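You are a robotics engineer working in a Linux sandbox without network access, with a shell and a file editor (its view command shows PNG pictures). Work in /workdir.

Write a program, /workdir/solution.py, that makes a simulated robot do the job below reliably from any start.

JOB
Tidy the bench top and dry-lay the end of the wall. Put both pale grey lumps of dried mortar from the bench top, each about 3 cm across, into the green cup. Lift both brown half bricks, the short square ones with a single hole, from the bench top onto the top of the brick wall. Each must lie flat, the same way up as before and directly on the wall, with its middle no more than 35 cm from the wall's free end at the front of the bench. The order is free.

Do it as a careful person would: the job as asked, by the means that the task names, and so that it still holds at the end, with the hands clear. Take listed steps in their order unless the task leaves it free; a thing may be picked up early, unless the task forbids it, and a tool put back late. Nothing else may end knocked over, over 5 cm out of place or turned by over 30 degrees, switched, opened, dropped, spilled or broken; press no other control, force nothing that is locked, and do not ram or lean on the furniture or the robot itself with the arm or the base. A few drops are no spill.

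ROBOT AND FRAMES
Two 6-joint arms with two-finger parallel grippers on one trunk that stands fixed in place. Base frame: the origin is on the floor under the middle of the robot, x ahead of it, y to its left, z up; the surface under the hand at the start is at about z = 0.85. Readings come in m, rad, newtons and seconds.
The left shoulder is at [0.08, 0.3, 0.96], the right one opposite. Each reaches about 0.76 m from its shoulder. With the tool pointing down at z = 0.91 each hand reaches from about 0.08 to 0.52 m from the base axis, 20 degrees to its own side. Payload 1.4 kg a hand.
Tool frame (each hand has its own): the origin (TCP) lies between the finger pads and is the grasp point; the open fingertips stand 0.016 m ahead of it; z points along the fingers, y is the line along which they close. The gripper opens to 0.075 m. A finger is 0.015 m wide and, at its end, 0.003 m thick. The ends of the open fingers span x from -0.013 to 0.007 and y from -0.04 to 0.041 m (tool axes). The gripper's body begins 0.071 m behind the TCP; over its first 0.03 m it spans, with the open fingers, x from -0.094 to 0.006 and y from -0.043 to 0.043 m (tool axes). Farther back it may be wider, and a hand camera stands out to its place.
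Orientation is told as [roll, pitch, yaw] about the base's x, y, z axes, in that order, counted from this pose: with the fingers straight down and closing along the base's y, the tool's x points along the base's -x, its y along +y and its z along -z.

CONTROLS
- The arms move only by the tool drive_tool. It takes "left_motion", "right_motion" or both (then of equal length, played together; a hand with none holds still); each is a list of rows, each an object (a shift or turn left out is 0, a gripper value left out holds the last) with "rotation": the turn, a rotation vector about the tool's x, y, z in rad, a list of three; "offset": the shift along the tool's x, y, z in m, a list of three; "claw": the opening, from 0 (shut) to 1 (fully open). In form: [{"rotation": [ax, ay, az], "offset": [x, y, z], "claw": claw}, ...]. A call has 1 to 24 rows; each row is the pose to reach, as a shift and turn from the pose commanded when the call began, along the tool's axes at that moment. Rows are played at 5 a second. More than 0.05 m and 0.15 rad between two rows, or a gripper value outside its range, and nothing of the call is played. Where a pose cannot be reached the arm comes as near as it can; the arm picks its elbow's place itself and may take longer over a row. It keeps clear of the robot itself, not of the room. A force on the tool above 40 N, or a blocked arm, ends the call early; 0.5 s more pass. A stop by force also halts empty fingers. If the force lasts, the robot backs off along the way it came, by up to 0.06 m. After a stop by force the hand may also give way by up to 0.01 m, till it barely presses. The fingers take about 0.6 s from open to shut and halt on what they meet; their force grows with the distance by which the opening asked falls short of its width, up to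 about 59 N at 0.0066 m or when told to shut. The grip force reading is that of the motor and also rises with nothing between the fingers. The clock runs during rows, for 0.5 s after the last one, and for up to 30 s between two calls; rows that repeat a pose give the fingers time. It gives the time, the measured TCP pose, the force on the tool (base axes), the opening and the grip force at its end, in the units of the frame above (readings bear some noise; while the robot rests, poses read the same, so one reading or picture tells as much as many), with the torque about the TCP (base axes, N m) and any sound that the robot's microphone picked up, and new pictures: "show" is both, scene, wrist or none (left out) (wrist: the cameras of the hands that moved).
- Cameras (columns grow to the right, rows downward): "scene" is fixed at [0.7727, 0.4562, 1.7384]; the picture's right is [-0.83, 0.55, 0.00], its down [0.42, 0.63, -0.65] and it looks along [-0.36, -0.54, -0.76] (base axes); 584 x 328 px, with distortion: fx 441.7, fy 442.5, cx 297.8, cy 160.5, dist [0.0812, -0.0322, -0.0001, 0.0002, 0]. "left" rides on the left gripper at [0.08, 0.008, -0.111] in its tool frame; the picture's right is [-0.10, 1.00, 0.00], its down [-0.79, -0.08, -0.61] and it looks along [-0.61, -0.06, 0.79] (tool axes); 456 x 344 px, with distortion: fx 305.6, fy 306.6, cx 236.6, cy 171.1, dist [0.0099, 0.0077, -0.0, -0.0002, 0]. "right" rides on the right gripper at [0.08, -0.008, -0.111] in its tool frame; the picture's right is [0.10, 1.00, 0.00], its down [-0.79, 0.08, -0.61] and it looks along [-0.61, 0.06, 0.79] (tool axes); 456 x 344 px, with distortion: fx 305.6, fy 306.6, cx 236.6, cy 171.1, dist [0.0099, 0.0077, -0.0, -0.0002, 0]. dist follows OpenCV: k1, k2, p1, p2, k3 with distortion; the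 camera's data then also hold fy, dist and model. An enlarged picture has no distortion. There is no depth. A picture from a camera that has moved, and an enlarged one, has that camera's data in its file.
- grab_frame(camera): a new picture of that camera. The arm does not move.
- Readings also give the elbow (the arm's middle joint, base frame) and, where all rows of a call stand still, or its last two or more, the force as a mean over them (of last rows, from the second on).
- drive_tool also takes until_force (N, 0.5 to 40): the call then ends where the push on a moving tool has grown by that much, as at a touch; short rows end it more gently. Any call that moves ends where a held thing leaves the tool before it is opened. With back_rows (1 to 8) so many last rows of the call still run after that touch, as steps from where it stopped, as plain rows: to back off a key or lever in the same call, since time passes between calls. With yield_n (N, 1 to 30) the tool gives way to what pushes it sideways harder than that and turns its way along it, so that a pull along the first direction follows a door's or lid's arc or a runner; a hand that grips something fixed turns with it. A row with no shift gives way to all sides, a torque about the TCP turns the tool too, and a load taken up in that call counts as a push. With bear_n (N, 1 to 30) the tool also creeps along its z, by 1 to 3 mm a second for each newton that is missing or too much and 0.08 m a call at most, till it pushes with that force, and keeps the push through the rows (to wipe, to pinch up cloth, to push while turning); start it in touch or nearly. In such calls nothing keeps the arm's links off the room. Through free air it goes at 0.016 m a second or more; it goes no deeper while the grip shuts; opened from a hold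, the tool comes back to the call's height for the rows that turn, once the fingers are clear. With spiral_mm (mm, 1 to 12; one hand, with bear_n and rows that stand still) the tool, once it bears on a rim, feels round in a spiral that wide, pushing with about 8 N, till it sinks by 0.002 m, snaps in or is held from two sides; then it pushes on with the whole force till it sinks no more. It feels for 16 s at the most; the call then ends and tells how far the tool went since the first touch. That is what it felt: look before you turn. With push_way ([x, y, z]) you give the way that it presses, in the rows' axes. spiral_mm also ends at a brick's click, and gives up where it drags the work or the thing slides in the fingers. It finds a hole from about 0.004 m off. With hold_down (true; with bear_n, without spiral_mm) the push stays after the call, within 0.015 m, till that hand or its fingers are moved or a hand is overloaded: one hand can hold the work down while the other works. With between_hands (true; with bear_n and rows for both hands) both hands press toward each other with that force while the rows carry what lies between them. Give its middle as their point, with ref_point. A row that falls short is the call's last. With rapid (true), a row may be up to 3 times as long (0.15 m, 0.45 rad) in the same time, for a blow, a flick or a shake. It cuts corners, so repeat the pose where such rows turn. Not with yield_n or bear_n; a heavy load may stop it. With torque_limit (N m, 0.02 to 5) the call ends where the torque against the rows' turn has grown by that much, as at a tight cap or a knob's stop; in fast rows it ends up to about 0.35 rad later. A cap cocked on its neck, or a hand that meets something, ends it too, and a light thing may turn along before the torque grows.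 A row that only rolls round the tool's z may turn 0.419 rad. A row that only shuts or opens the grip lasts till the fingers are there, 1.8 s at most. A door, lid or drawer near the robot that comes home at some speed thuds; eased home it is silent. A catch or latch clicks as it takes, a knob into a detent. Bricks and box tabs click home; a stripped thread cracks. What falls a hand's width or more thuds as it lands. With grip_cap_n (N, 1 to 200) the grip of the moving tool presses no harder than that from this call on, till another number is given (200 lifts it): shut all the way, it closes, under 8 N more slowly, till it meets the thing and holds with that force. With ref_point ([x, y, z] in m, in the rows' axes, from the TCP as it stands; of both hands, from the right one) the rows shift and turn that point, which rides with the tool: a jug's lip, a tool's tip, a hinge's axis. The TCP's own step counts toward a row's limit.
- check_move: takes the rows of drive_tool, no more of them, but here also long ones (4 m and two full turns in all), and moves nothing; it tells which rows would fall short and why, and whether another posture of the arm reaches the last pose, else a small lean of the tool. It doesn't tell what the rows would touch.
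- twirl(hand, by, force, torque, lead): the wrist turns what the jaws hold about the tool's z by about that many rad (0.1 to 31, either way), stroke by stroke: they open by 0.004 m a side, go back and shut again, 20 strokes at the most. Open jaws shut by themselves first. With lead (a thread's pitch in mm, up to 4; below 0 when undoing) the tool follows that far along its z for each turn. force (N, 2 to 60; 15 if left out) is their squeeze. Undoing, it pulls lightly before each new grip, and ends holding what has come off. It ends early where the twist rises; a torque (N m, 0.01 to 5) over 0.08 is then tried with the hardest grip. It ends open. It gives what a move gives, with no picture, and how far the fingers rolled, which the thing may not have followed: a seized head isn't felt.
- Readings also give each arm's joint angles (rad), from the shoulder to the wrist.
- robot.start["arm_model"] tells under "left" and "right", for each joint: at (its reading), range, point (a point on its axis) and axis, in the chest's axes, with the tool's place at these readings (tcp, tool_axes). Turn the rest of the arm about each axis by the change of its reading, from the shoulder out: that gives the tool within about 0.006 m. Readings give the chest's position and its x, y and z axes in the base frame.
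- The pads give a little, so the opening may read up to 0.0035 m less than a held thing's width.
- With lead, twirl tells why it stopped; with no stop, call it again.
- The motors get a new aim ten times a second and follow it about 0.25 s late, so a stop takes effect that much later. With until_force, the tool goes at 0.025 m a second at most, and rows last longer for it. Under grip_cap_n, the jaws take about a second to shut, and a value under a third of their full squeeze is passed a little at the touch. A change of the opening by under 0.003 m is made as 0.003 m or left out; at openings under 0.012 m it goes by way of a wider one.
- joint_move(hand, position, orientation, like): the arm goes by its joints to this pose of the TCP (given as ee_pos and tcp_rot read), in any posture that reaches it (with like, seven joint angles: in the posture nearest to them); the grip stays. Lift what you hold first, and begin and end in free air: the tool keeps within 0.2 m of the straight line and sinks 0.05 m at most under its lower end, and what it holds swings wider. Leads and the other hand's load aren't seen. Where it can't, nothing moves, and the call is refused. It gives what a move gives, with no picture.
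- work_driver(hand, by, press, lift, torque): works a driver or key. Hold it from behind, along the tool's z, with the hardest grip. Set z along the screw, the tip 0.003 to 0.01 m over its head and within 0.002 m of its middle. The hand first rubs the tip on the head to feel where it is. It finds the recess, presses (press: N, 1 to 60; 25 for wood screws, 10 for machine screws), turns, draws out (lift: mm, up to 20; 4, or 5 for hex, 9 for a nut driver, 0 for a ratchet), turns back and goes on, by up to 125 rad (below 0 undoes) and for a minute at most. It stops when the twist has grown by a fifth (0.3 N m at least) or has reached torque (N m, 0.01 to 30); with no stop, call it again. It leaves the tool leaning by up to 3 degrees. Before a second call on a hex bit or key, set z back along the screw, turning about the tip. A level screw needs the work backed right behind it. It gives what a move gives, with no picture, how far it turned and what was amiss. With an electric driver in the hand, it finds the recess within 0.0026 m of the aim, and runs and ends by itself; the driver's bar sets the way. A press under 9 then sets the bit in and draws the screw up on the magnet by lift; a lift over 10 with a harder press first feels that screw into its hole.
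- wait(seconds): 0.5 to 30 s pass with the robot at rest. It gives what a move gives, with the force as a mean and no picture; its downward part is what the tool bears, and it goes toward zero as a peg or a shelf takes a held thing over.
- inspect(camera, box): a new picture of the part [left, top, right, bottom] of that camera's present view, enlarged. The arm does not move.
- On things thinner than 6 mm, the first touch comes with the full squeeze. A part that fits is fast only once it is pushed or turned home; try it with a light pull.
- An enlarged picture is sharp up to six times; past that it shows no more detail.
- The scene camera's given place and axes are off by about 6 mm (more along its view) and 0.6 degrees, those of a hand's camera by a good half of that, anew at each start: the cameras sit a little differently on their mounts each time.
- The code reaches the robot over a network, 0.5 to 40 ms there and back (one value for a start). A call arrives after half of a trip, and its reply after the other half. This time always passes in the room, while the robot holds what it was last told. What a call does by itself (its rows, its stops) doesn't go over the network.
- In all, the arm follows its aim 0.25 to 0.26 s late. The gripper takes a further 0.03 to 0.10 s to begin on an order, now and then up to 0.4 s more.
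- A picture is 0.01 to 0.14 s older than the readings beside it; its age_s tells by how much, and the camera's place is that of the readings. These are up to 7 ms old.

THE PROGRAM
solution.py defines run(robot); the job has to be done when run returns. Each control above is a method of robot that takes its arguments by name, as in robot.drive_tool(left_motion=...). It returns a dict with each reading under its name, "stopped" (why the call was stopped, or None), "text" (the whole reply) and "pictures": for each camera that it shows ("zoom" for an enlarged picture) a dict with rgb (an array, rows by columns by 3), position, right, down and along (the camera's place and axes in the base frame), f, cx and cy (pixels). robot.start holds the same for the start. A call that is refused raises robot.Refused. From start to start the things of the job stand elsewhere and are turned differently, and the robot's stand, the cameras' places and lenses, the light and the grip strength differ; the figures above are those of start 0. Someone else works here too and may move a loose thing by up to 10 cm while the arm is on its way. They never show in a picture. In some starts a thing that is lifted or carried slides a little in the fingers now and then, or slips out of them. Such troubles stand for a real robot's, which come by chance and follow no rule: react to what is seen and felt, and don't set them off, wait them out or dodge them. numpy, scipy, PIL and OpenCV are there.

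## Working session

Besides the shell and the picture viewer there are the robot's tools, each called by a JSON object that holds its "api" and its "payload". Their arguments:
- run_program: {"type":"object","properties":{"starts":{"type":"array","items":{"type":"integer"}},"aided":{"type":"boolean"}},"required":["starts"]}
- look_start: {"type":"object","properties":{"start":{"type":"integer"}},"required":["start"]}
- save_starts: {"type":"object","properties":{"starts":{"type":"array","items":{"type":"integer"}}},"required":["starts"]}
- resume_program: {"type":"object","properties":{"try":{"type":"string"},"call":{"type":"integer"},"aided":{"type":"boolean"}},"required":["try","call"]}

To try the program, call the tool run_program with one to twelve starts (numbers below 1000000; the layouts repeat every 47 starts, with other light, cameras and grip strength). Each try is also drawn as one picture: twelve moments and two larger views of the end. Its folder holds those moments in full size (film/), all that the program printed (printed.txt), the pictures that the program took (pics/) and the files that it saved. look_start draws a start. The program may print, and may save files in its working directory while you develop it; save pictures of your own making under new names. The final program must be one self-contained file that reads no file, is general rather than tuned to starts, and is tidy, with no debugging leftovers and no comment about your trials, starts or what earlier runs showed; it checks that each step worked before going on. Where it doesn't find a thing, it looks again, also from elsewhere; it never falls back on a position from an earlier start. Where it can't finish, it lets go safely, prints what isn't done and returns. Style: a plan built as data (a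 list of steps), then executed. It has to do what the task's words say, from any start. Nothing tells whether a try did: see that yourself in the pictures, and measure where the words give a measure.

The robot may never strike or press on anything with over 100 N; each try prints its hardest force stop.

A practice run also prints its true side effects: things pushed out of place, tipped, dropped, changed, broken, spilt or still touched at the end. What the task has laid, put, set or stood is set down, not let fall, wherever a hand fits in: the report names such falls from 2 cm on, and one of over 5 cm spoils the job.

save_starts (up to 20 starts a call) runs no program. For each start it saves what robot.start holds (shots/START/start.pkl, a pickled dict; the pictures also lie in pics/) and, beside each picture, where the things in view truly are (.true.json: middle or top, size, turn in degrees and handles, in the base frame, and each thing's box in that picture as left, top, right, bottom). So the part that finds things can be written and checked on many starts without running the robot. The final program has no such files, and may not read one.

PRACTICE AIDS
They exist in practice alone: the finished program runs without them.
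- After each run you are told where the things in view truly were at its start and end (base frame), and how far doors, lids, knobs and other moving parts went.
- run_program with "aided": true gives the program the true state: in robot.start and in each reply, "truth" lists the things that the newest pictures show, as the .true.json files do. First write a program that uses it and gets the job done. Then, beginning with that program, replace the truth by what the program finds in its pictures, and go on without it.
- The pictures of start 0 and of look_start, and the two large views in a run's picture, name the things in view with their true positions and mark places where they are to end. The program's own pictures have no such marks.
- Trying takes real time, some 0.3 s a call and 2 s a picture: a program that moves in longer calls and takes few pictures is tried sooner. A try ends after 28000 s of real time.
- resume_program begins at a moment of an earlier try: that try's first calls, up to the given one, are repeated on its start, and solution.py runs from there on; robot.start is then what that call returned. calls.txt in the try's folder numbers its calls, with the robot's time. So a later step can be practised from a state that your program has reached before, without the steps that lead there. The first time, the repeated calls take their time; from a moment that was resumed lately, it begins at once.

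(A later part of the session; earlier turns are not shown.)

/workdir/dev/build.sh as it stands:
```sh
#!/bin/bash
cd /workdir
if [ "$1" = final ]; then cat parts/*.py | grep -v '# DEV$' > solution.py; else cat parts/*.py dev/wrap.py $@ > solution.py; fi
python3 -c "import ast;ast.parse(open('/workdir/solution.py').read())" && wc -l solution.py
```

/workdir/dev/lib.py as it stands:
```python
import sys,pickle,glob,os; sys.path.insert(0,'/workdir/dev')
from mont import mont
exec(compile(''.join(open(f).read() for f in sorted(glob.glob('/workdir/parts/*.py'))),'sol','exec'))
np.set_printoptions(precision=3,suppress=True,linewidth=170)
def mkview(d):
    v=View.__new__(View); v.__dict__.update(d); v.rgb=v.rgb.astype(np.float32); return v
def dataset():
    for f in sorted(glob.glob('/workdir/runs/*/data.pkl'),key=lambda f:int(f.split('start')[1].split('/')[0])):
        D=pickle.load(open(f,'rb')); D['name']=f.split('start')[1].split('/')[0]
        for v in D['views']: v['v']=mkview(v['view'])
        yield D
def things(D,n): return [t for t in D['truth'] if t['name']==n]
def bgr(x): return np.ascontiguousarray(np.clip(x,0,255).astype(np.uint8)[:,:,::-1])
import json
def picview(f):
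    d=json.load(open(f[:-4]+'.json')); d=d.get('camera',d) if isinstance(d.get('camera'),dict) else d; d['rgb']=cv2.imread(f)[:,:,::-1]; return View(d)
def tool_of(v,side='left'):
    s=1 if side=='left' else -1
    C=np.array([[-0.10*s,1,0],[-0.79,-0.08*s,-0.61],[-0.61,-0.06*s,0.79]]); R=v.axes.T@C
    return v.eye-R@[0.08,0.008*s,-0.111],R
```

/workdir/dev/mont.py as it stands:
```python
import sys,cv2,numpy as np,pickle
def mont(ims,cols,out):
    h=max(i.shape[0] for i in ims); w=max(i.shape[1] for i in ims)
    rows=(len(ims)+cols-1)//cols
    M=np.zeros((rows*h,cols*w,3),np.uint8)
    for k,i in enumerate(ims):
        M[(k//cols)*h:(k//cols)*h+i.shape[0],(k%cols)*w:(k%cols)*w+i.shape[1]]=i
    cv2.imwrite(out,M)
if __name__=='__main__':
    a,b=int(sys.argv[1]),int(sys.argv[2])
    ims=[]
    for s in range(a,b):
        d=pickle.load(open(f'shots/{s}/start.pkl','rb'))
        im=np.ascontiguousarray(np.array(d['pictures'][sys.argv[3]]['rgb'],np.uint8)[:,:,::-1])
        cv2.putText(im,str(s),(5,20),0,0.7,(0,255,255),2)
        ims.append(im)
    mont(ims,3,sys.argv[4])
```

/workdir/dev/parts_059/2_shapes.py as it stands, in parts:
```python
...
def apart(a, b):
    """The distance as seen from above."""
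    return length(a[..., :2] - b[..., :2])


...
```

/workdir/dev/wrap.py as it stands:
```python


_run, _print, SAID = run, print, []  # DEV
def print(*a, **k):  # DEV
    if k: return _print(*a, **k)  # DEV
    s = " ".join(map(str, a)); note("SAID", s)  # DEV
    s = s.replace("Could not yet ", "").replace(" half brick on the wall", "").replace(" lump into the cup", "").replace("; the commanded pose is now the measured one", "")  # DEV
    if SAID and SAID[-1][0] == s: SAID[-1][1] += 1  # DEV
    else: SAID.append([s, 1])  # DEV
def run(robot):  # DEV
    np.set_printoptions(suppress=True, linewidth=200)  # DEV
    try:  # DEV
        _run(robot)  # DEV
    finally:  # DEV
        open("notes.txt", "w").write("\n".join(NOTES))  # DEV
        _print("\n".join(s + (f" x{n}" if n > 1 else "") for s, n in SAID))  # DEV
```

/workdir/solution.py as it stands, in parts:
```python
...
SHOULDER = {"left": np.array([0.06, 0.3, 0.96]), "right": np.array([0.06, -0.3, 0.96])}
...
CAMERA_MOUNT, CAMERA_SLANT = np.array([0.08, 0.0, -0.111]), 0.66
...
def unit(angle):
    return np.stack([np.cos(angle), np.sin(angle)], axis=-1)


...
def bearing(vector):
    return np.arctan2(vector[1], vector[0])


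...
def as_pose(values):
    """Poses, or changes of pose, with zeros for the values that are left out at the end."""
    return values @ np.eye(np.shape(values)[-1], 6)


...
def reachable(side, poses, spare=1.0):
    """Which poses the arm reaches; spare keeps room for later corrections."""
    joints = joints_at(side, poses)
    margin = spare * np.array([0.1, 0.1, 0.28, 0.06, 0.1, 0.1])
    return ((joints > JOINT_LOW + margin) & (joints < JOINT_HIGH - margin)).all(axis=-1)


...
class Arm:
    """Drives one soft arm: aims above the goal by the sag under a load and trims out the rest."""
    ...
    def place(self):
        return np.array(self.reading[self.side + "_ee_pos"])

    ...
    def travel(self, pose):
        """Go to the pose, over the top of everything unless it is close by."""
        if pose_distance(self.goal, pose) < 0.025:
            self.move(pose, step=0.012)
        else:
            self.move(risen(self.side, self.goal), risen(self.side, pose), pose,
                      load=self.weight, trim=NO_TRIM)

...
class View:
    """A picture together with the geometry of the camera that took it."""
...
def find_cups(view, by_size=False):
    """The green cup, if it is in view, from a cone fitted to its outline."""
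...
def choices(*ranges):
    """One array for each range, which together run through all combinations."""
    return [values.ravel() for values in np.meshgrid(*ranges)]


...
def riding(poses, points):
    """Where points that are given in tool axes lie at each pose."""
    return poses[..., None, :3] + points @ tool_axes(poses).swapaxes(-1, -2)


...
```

View /workdir/dev/m.png

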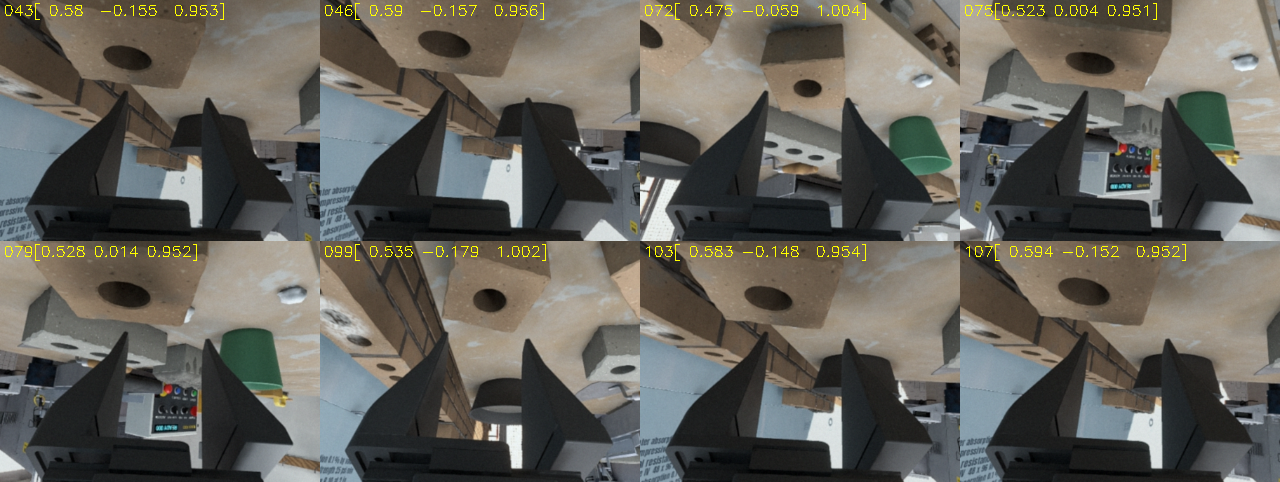

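```bash
cd /workdir/dev; cat > cupchk.py <<'EOF'
from lib import *
ims=[]
for r in sys.argv[1:]:
    d=f'/workdir/runs/{r}/'
    ps=sorted(glob.glob(d+'pics/*.png'))
    last=[p for p,q in zip(ps,ps[1:]+['zoom']) if 'zoom' not in p and 'zoom' in q][-2:]
    ims+=[cv2.resize(cv2.imread(p),(320,241)) for p in last]+[cv2.resize(cv2.imread(d+'film.png')[620:980,:640],(428,241))]
mont(ims,3,'m.png')
EOF
python3 cupchk.py 059_start47043
```

```text
(no output)
```

View /workdir/dev/m.png

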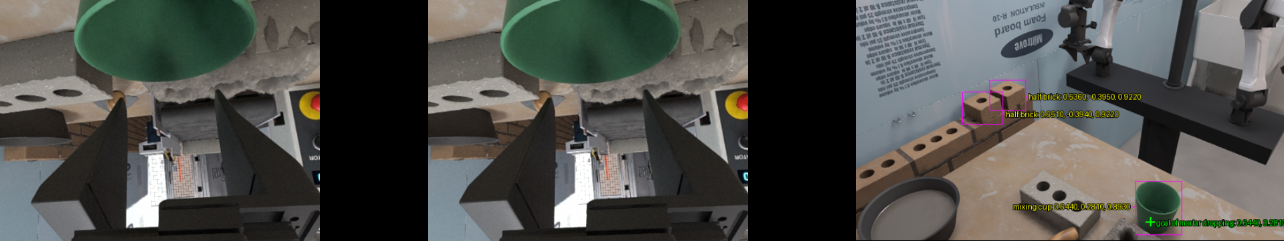

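{"api": "run_program", "payload": {"starts": [47002,47006,47010,47014,47018,47022,47026,47030,47034,47038,47041,47045]}}

```text
start 47002: the program ran to its end; ended at 260 s after 185 calls; force stops 0; side effects: none; picture: runs/060_start47002/film.png
truly, at the start (base frame, m): mortar dropping middle [0.524, 0.039, 0.86], turned -80.0 degrees; mixing cup middle [0.482, 0.157, 0.893], turned -88.0 degrees; mortar dropping middle [0.582, 0.0, 0.858], turned 176.0 degrees; half brick middle [0.596, -0.319, 0.878], turned -52.0 degrees; brick wall top top [0.55, -0.491, 0.894], turned -90.0 degrees; half brick middle [0.575, -0.126, 0.878], turned 4.0 degrees; mortared block middle [0.77, 0.235, 0.887], turned -88.0 degrees
truly, at the end (base frame, m): mortar dropping middle [0.477, 0.157, 0.864], turned -77.0 degrees; mixing cup middle [0.482, 0.157, 0.893], turned -88.0 degrees; mortar dropping middle [0.5, 0.133, 0.862], turned -135.0 degrees; half brick middle [0.533, -0.493, 0.922], turned -87.0 degrees; brick wall top top [0.55, -0.491, 0.894], turned -90.0 degrees; half brick middle [0.414, -0.492, 0.922], turned 2.0 degrees
The job is done.

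start 47006: the program ran to its end; ended at 322 s after 232 calls; force stops 0; side effects: none; picture: runs/060_start47006/film.png
truly, at the start (base frame, m): mortar dropping middle [0.388, 0.053, 0.86], turned -36.0 degrees; mixing cup middle [0.437, 0.265, 0.893], turned 113.0 degrees; mortar dropping middle [0.439, 0.074, 0.858], turned -111.0 degrees; half brick middle [0.604, -0.245, 0.878], turned 131.0 degrees; brick wall top top [0.55, -0.441, 0.894], turned -90.0 degrees; half brick middle [0.411, -0.086, 0.878], turned 52.0 degrees; mortared block middle [0.608, 0.285, 0.887], turned -88.0 degrees; face brick middle [0.608, 0.54, 0.878], turned -94.0 degrees; concrete block middle [0.608, 0.03, 0.878], turned -87.0 degrees; jointing iron middle [0.718, 0.607, 0.864], turned 88.0 degrees; brick trowel middle [0.819, 0.066, 0.883], turned -22.0 degrees
truly, at the end (base frame, m): mortar dropping middle [0.436, 0.265, 0.864], turned -38.0 degrees; mixing cup middle [0.438, 0.265, 0.893], turned 112.0 degrees; mortar dropping middle [0.465, 0.264, 0.863], turned -105.0 degrees; half brick middle [0.422, -0.44, 0.922], turned 87.0 degrees; half brick middle [0.538, -0.437, 0.922], turned -3.0 degrees
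Could not yet put the other lump into the cup: the fingers closed to 18 mm, which is no proper hold
The job is done.

start 47010: the program ran to its end; ended at 253 s after 178 calls; force stops 0; side effects: none; picture: runs/060_start47010/film.png
truly, at the start (base frame, m): mortar dropping middle [0.412, -0.026, 0.86], turned 149.0 degrees; mixing cup middle [0.424, 0.192, 0.893], turned 2.0 degrees; mortar dropping middle [0.46, -0.032, 0.858], turned -91.0 degrees; half brick middle [0.433, -0.297, 0.878], turned 5.0 degrees; brick wall top top [0.5, -0.491, 0.894], turned -90.0 degrees; half brick middle [0.44, -0.14, 0.878], turned 4.0 degrees; mortared block middle [0.665, 0.197, 0.887], turned -88.0 degrees; face brick middle [0.665, 0.452, 0.878], turned -94.0 degrees; concrete block middle [0.665, -0.058, 0.878], turned -87.0 degrees
truly, at the end (base frame, m): mortar dropping middle [0.423, 0.191, 0.864], turned 162.0 degrees; mixing cup middle [0.424, 0.192, 0.893], turned 2.0 degrees; mortar dropping middle [0.419, 0.199, 0.877], turned -33.0 degrees; half brick middle [0.487, -0.486, 0.922], turned -1.0 degrees; half brick middle [0.37, -0.487, 0.922], turned -1.0 degrees
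The job is done.

start 47014: the program ran to its end; ended at 268 s after 190 calls; force stops 0; side effects: none; picture: runs/060_start47014/film.png
truly, at the start (base frame, m): mortar dropping middle [0.379, 0.116, 0.86], turned -99.0 degrees; mixing cup middle [0.555, 0.288, 0.893], turned 79.0 degrees; mortar dropping middle [0.456, 0.028, 0.858], turned -141.0 degrees; half brick middle [0.466, -0.231, 0.878], turned -173.0 degrees; brick wall top top [0.5, -0.441, 0.894], turned -90.0 degrees; half brick middle [0.521, -0.083, 0.878], turned -7.0 degrees; mortared block middle [0.709, 0.285, 0.887], turned -88.0 degrees; concrete block middle [0.709, 0.03, 0.878], turned -87.0 degrees
truly, at the end (base frame, m): mortar dropping middle [0.573, 0.301, 0.868], turned -57.0 degrees; mixing cup middle [0.555, 0.288, 0.893], turned 79.0 degrees; mortar dropping middle [0.558, 0.288, 0.862], turned -171.0 degrees; half brick middle [0.502, -0.456, 0.922], turned -179.0 degrees; brick wall top top [0.5, -0.441, 0.894], turned -90.0 degrees; half brick middle [0.387, -0.456, 0.922], turned -90.0 degrees
truly, parts that move: agitator switch turns from -40 (shut) to 40 (open) degrees: -40 at the start, -40 to -40 on the way, -40 at the end; emergency stop slides from 0 (shut) to 8 (open) mm: 0 at the start, 0 to 0 on the way, 0 at the end
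Could not yet lay the other half brick on the wall: it is no longer where it was mapped
The job is done.

start 47018: the program ran to its end; ended at 280 s after 208 calls; force stops 0; side effects: none; picture: runs/060_start47018/film.png
truly, at the start (base frame, m): mortar dropping middle [0.445, 0.082, 0.86], turned 36.0 degrees; mixing cup middle [0.454, 0.263, 0.893], turned -117.0 degrees; mortar dropping middle [0.523, 0.03, 0.858], turned -17.0 degrees; half brick middle [0.451, -0.242, 0.878], turned 74.0 degrees; brick wall top top [0.5, -0.441, 0.894], turned -90.0 degrees; half brick middle [0.468, -0.075, 0.878], turned -95.0 degrees; mortared block middle [0.699, 0.285, 0.887], turned -88.0 degrees
truly, at the end (base frame, m): mortar dropping middle [0.448, 0.268, 0.864], turned 10.0 degrees; mixing cup middle [0.45, 0.266, 0.893], turned -120.0 degrees; mortar dropping middle [0.441, 0.239, 0.86], turned 3.0 degrees; half brick middle [0.494, -0.439, 0.922], turned 92.0 degrees; half brick middle [0.377, -0.439, 0.922], turned -88.0 degrees
Could not yet lay one half brick on the wall: it is no longer where it was mapped
The job is done.

start 47022: the program ran to its end; ended at 281 s after 214 calls; force stops 0; side effects: none; picture: runs/060_start47022/film.png
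truly, at the start (base frame, m): mortar dropping middle [0.399, -0.06, 0.86], turned -178.0 degrees; mixing cup middle [0.485, 0.31, 0.893], turned 7.0 degrees; mortar dropping middle [0.527, 0.178, 0.858], turned -94.0 degrees; half brick middle [0.509, -0.275, 0.878], turned 95.0 degrees; brick wall top top [0.5, -0.441, 0.894], turned -90.0 degrees; half brick middle [0.558, -0.046, 0.878], turned 142.0 degrees; mortared block middle [0.694, 0.285, 0.887], turned -88.0 degrees; concrete block middle [0.694, 0.03, 0.878], turned -87.0 degrees
truly, at the end (base frame, m): mortar dropping middle [0.48, 0.311, 0.864], turned -172.0 degrees; mixing cup middle [0.483, 0.31, 0.893], turned 5.0 degrees; mortar dropping middle [0.481, 0.33, 0.867], turned -59.0 degrees; half brick middle [0.492, -0.442, 0.922], turned 93.0 degrees; half brick middle [0.371, -0.445, 0.922], turned 94.0 degrees
truly, parts that move: emergency stop slides from 0 (shut) to 8 (open) mm: 0 at the start, 0 to 0 on the way, 0 at the end
The job is done.

start 47026: the program ran to its end; ended at 321 s after 223 calls; force stops 0; side effects: none; picture: runs/060_start47026/film.png
truly, at the start (base frame, m): mortar dropping middle [0.471, 0.005, 0.86], turned -87.0 degrees; mixing cup middle [0.509, 0.228, 0.893], turned 177.0 degrees; mortar dropping middle [0.581, 0.128, 0.858], turned 118.0 degrees; half brick middle [0.593, -0.149, 0.878], turned 73.0 degrees; brick wall top top [0.65, -0.391, 0.894], turned -90.0 degrees; half brick middle [0.613, 0.022, 0.878], turned 175.0 degrees; mortared block middle [0.733, 0.335, 0.887], turned -88.0 degrees
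truly, at the end (base frame, m): mortar dropping middle [0.51, 0.245, 0.87], turned -118.0 degrees; mixing cup middle [0.509, 0.228, 0.893], turned 178.0 degrees; mortar dropping middle [0.507, 0.227, 0.862], turned 151.0 degrees; half brick middle [0.637, -0.392, 0.922], turned 92.0 degrees; brick wall top top [0.65, -0.391, 0.894], turned -90.0 degrees; half brick middle [0.515, -0.394, 0.922], turned -177.0 degrees
Could not yet lay one half brick on the wall: the hand's camera does not show the half brick
The job is done.

start 47030: the program ran to its end; ended at 264 s after 199 calls; force stops 0; side effects: none; picture: runs/060_start47030/film.png
truly, at the start (base frame, m): mortar dropping middle [0.449, 0.168, 0.86], turned -157.0 degrees; mixing cup middle [0.508, 0.352, 0.893], turned -87.0 degrees; mortar dropping middle [0.517, 0.07, 0.858], turned 105.0 degrees; half brick middle [0.46, -0.218, 0.878], turned 80.0 degrees; brick wall top top [0.55, -0.391, 0.894], turned -90.0 degrees; half brick middle [0.463, -0.033, 0.878], turned 25.0 degrees; mortared block middle [0.656, 0.335, 0.887], turned -88.0 degrees; concrete block middle [0.656, 0.08, 0.878], turned -87.0 degrees
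truly, at the end (base frame, m): mortar dropping middle [0.507, 0.349, 0.864], turned -173.0 degrees; mixing cup middle [0.508, 0.352, 0.893], turned -87.0 degrees; mortar dropping middle [0.501, 0.354, 0.878], turned 176.0 degrees; half brick middle [0.539, -0.384, 0.922], turned 90.0 degrees; half brick middle [0.421, -0.385, 0.922], turned 0.0 degrees
The job is done.

start 47034: the program ran to its end; ended at 364 s after 276 calls; force stops 0; side effects: none; picture: runs/060_start47034/film.png
truly, at the start (base frame, m): mortar dropping middle [0.437, 0.097, 0.86], turned 10.0 degrees; mixing cup middle [0.5, 0.257, 0.893], turned -140.0 degrees; mortar dropping middle [0.378, 0.006, 0.858], turned 25.0 degrees; half brick middle [0.488, -0.214, 0.878], turned -37.0 degrees; brick wall top top [0.55, -0.441, 0.894], turned -90.0 degrees; half brick middle [0.508, -0.057, 0.878], turned -106.0 degrees; mortared block middle [0.639, 0.285, 0.887], turned -88.0 degrees; concrete block middle [0.639, 0.03, 0.878], turned -87.0 degrees; face brick middle [0.639, 0.54, 0.878], turned -94.0 degrees
truly, at the end (base frame, m): mortar dropping middle [0.503, 0.259, 0.864], turned -2.0 degrees; mixing cup middle [0.499, 0.257, 0.893], turned -138.0 degrees; half brick middle [0.54, -0.44, 0.922], turned -90.0 degrees; half brick middle [0.421, -0.442, 0.922], turned -179.0 degrees
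Could not yet lay one half brick on the wall: stopped in row 7 (right hand): the held thing left the tool; the commanded pose is now the measured one
Could not yet put the other lump into the cup: stopped in row 9 (left hand): the held thing left the tool; the commanded pose is now the measured one
The job is done.

start 47038: the program ran to its end; ended at 272 s after 199 calls; force stops 0; side effects: none; picture: runs/060_start47038/film.png
truly, at the start (base frame, m): mortar dropping middle [0.394, 0.017, 0.86], turned -101.0 degrees; mixing cup middle [0.479, 0.177, 0.893], turned -92.0 degrees; mortar dropping middle [0.527, 0.051, 0.858], turned -22.0 degrees; half brick middle [0.513, -0.24, 0.878], turned 155.0 degrees; brick wall top top [0.5, -0.491, 0.894], turned -90.0 degrees; half brick middle [0.413, -0.094, 0.878], turned -37.0 degrees; mortared block middle [0.628, 0.235, 0.887], turned -88.0 degrees; concrete block middle [0.628, -0.02, 0.878], turned -87.0 degrees
truly, at the end (base frame, m): mortar dropping middle [0.477, 0.178, 0.864], turned -43.0 degrees; mixing cup middle [0.479, 0.177, 0.893], turned -92.0 degrees; mortar dropping middle [0.505, 0.19, 0.862], turned -70.0 degrees; half brick middle [0.495, -0.489, 0.922], turned 180.0 degrees; half brick middle [0.373, -0.489, 0.922], turned -91.0 degrees
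The job is done.

start 47041: the program ran to its end; ended at 281 s after 205 calls; force stops 0; side effects: none; picture: runs/060_start47041/film.png
truly, at the start (base frame, m): mortar dropping middle [0.563, 0.037, 0.86], turned -39.0 degrees; mixing cup middle [0.513, 0.231, 0.893], turned 81.0 degrees; mortar dropping middle [0.437, 0.015, 0.858], turned -144.0 degrees; half brick middle [0.593, -0.266, 0.878], turned -6.0 degrees; brick wall top top [0.55, -0.441, 0.894], turned -90.0 degrees; half brick middle [0.506, -0.117, 0.878], turned 143.0 degrees; mortared block middle [0.715, 0.249, 0.887], turned -88.0 degrees; concrete block middle [0.715, -0.006, 0.878], turned -87.0 degrees
truly, at the end (base frame, m): mortar dropping middle [0.484, 0.23, 0.865], turned -140.0 degrees; mixing cup middle [0.513, 0.231, 0.893], turned 81.0 degrees; mortar dropping middle [0.519, 0.232, 0.862], turned -176.0 degrees; half brick middle [0.536, -0.438, 0.922], turned 3.0 degrees; half brick middle [0.42, -0.438, 0.922], turned 93.0 degrees
Could not yet lay the other half brick on the wall: it is no longer where it was mapped
The job is done.

start 47045: the program ran to its end; ended at 257 s after 200 calls; force stops 0; side effects: none; picture: runs/060_start47045/film.png
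truly, at the start (base frame, m): mortar dropping middle [0.372, 0.142, 0.86], turned -80.0 degrees; mixing cup middle [0.493, 0.34, 0.893], turned 92.0 degrees; mortar dropping middle [0.529, 0.128, 0.858], turned 18.0 degrees; half brick middle [0.566, -0.223, 0.878], turned -152.0 degrees; brick wall top top [0.55, -0.391, 0.894], turned -90.0 degrees; half brick middle [0.439, -0.012, 0.878], turned -178.0 degrees; mortared block middle [0.621, 0.335, 0.887], turned -88.0 degrees; concrete block middle [0.621, 0.08, 0.878], turned -87.0 degrees; face brick middle [0.621, 0.59, 0.878], turned -94.0 degrees
truly, at the end (base frame, m): mortar dropping middle [0.52, 0.327, 0.865], turned -139.0 degrees; mixing cup middle [0.493, 0.34, 0.893], turned 92.0 degrees; mortar dropping middle [0.493, 0.341, 0.862], turned 16.0 degrees; half brick middle [0.538, -0.394, 0.922], turned 180.0 degrees; half brick middle [0.418, -0.39, 0.922], turned -179.0 degrees
The job is done.
```

```bash
cd /workdir/dev; python3 cupchk.py 060_start47034; tail -2 ../runs/059_start47043/calls.txt; tail -2 ../runs/060_start47034/calls.txt
```

```text
229 306.8 s drive_tool
230 307.5 s joint_move
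275 363.5 s drive_tool
276 364.2 s joint_move
```

View /workdir/dev/m.png

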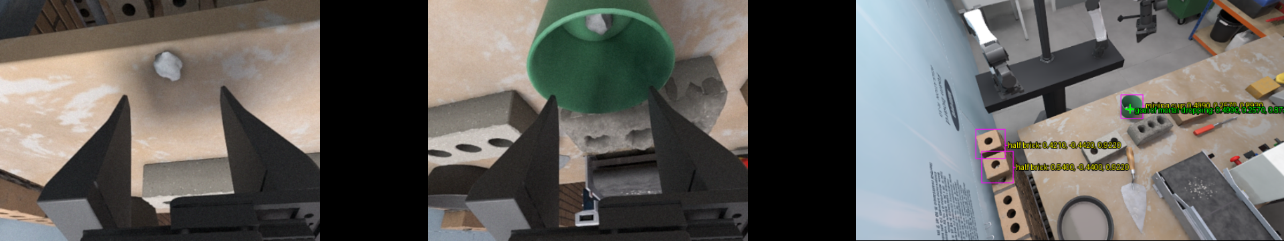

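```bash
cd /workdir; cp solution.py dev/final_060.py; cat > dev/exp_look.py <<'EOF'


def _run(robot):
    arm = Arm(robot, "left")
    cup = find_cups(View(robot.grab_frame(camera="scene")["pictures"]["scene"]))[0]
    back, z, lean = choices(np.linspace(-0.08, 0.1, 37), np.linspace(0.975, 1.06, 18), np.linspace(-0.2, 0.8, 21))
    h = bearing(cup.place - SHOULDER["left"])
    poses = as_pose(np.c_[cup.place[:2] - back[:, None] * unit(h), z, h + 0 * z, lean])
    eyes = riding(poses, CAMERA_MOUNT[None])[:, 0]
    slant = np.arctan2((cup.place - eyes)[:, :2] @ unit(h), eyes[:, 2] - 0.865)
    good = reachable("left", poses, 0.2)
    cost = abs(slant) + 3 * np.clip(lean + CAMERA_SLANT - 0.4 - slant, 0, None)
    arm.travel(poses[good][cost[good].argmin()])
    reply = robot.grab_frame(camera="left")
    print([(t["name"], t.get("centre")) for t in reply.get("truth", []) if "drop" in t["name"] or "cup" in t["name"]])
EOF
dev/build.sh dev/exp_look.py
```

```text
1598 solution.py
```

{"api": "resume_program", "payload": {"try": "060_start47034", "call": 276, "aided": true}}

```text
start 47034: the program ran to its end; ended at 369 s after 3 calls; force stops 0; side effects: none; picture: runs/061_start47034/film.png
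truly, at the start (base frame, m): mortar dropping middle [0.437, 0.097, 0.86], turned 10.0 degrees; mixing cup middle [0.5, 0.257, 0.893], turned -140.0 degrees; mortar dropping middle [0.378, 0.006, 0.858], turned 25.0 degrees; half brick middle [0.488, -0.214, 0.878], turned -37.0 degrees; brick wall top top [0.55, -0.441, 0.894], turned -90.0 degrees; half brick middle [0.508, -0.057, 0.878], turned -106.0 degrees; mortared block middle [0.639, 0.285, 0.887], turned -88.0 degrees; concrete block middle [0.639, 0.03, 0.878], turned -87.0 degrees; face brick middle [0.639, 0.54, 0.878], turned -94.0 degrees
truly, at the end (base frame, m): mortar dropping middle [0.503, 0.259, 0.864], turned -2.0 degrees; mixing cup middle [0.499, 0.257, 0.893], turned -138.0 degrees; mortar dropping middle [0.48, 0.251, 0.863], turned 114.0 degrees; half brick middle [0.54, -0.44, 0.922], turned -90.0 degrees; half brick middle [0.421, -0.442, 0.922], turned -179.0 degrees; mortared block middle [0.639, 0.285, 0.887], turned -88.0 degrees; concrete block middle [0.639, 0.03, 0.878], turned -87.0 degrees; face brick middle [0.639, 0.54, 0.878], turned -94.0 degrees; jointing iron middle [0.749, 0.607, 0.864], turned 88.0 degrees; brick trowel middle [0.85, 0.066, 0.883], turned -22.0 degrees
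[('mortar dropping', [0.503, 0.259, 0.864]), ('mixing cup', [0.499, 0.257, 0.893]), ('mortar dropping', [0.48, 0.251, 0.863])]
```

{"api": "resume_program", "payload": {"try": "059_start47043", "call": 230, "aided": true}}

```text
start 47043: the program ran to its end; ended at 312 s after 3 calls; force stops 0; side effects: none; picture: runs/062_start47043/film.png
truly, at the start (base frame, m): mortar dropping middle [0.482, 0.191, 0.86], turned 28.0 degrees; mixing cup middle [0.644, 0.281, 0.893], turned 113.0 degrees; mortar dropping middle [0.615, 0.137, 0.858], turned 156.0 degrees; half brick middle [0.545, -0.157, 0.878], turned -8.0 degrees; brick wall top top [0.65, -0.391, 0.894], turned -90.0 degrees; half brick middle [0.552, 0.021, 0.878], turned -41.0 degrees; mortared block middle [0.774, 0.335, 0.887], turned -88.0 degrees; concrete block middle [0.774, 0.08, 0.878], turned -87.0 degrees
truly, at the end (base frame, m): mortar dropping middle [0.657, 0.295, 0.868], turned 3.0 degrees; mixing cup middle [0.644, 0.281, 0.893], turned 113.0 degrees; half brick middle [0.651, -0.394, 0.922], turned 3.0 degrees; half brick middle [0.536, -0.395, 0.922], turned -87.0 degrees; mortared block middle [0.774, 0.335, 0.887], turned -88.0 degrees; concrete block middle [0.774, 0.08, 0.878], turned -87.0 degrees; face brick middle [0.774, 0.59, 0.878], turned -94.0 degrees
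[('mortar dropping', [0.657, 0.295, 0.868]), ('mixing cup', [0.644, 0.281, 0.893])]
```

```bash
cd /workdir; dev/build.sh final; md5sum solution.py dev/final_060.py; ls runs | tail -2
```

```text
1545 solution.py
72b73c77692c7c3c238e7af3f53a020e  solution.py
72b73c77692c7c3c238e7af3f53a020e  dev/final_060.py
061_start47034
062_start47043
```

```bash
cd /workdir/dev; python3 - <<'EOF'
from lib import *
ims=[cv2.imread(sorted(glob.glob(f'/workdir/runs/{r}/pics/*left.png'))[-1]) for r in ('061_start47034','062_start47043')]
ps=sorted(glob.glob('/workdir/runs/059_start47043/pics/*left.png'))
vs=[(p,picview(p)) for p in ps[1:]]
near=[p for p,v in vs if apart(tool_of(v)[0],np.array([.644,.281]))<.03]
print([p[-12:] for p in near])
ims+=[cv2.imread(p) for p in near[:6]]
mont([cv2.resize(i,(320,241)) for i in ims],4,'m.png')
EOF
```

```text
['174_left.png', '177_left.png', '195_left.png', '239_left.png', '243_left.png', '263_left.png']
```

View /workdir/dev/m.png

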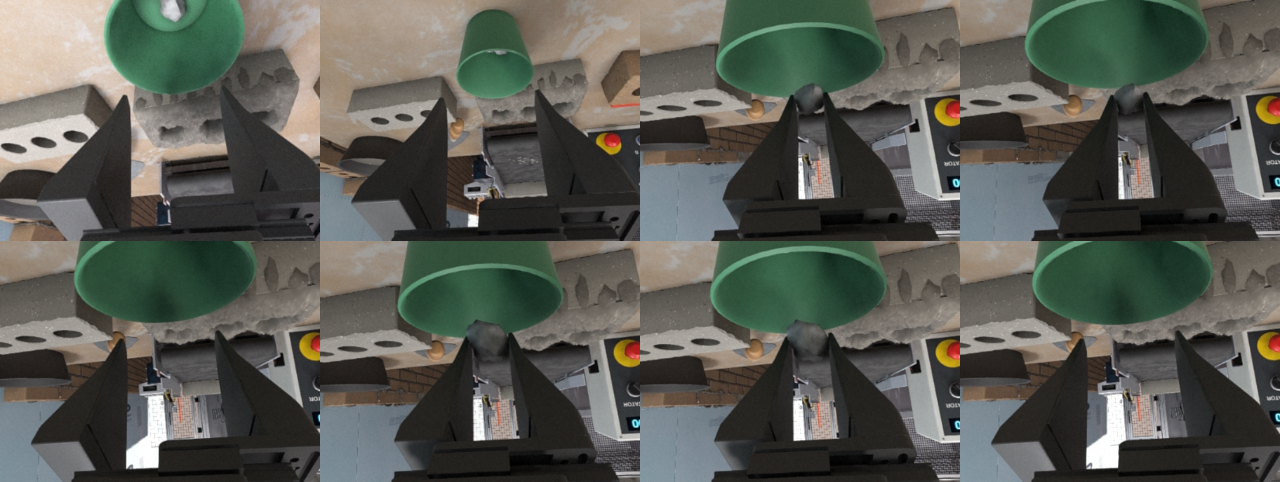

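```bash
cd /workdir; cmp solution.py runs/060_start47045/solution.py && echo same; grep -nEi "DEV\b|debug|note\(|truth|pickle|json|trial|[^._a-z]open\(" solution.py; grep -n "#" solution.py | grep -v -- "-----" | cut -c1-120; python3 -c "import solution; print(len(solution.PLAN), 'steps')"
```

```text
same
421:    def open(self, opening, force=200):
23:# The things of the job (m, N).
36:# The robot (m, rad, N m / rad).
54:# How the work is done (m, N).
65:# Pictures.
754:        # The end face is in view, and its upright rear edge tells the end from a joint.
1061:        # Filling the near slot first may bar the way to the far one.
1191:    # Looking.
1289:    # The wall and the half bricks.
1316:        # In shade the end face may pass for the top, so the farther of the two ends counts.
1410:    # The lumps and the cup.
1433:        # A lump that lies on edge is narrower than it looks, so each retry asks for less width.
1453:            # A finger has caught on something, so come down once more with a narrower opening.
7 steps
```

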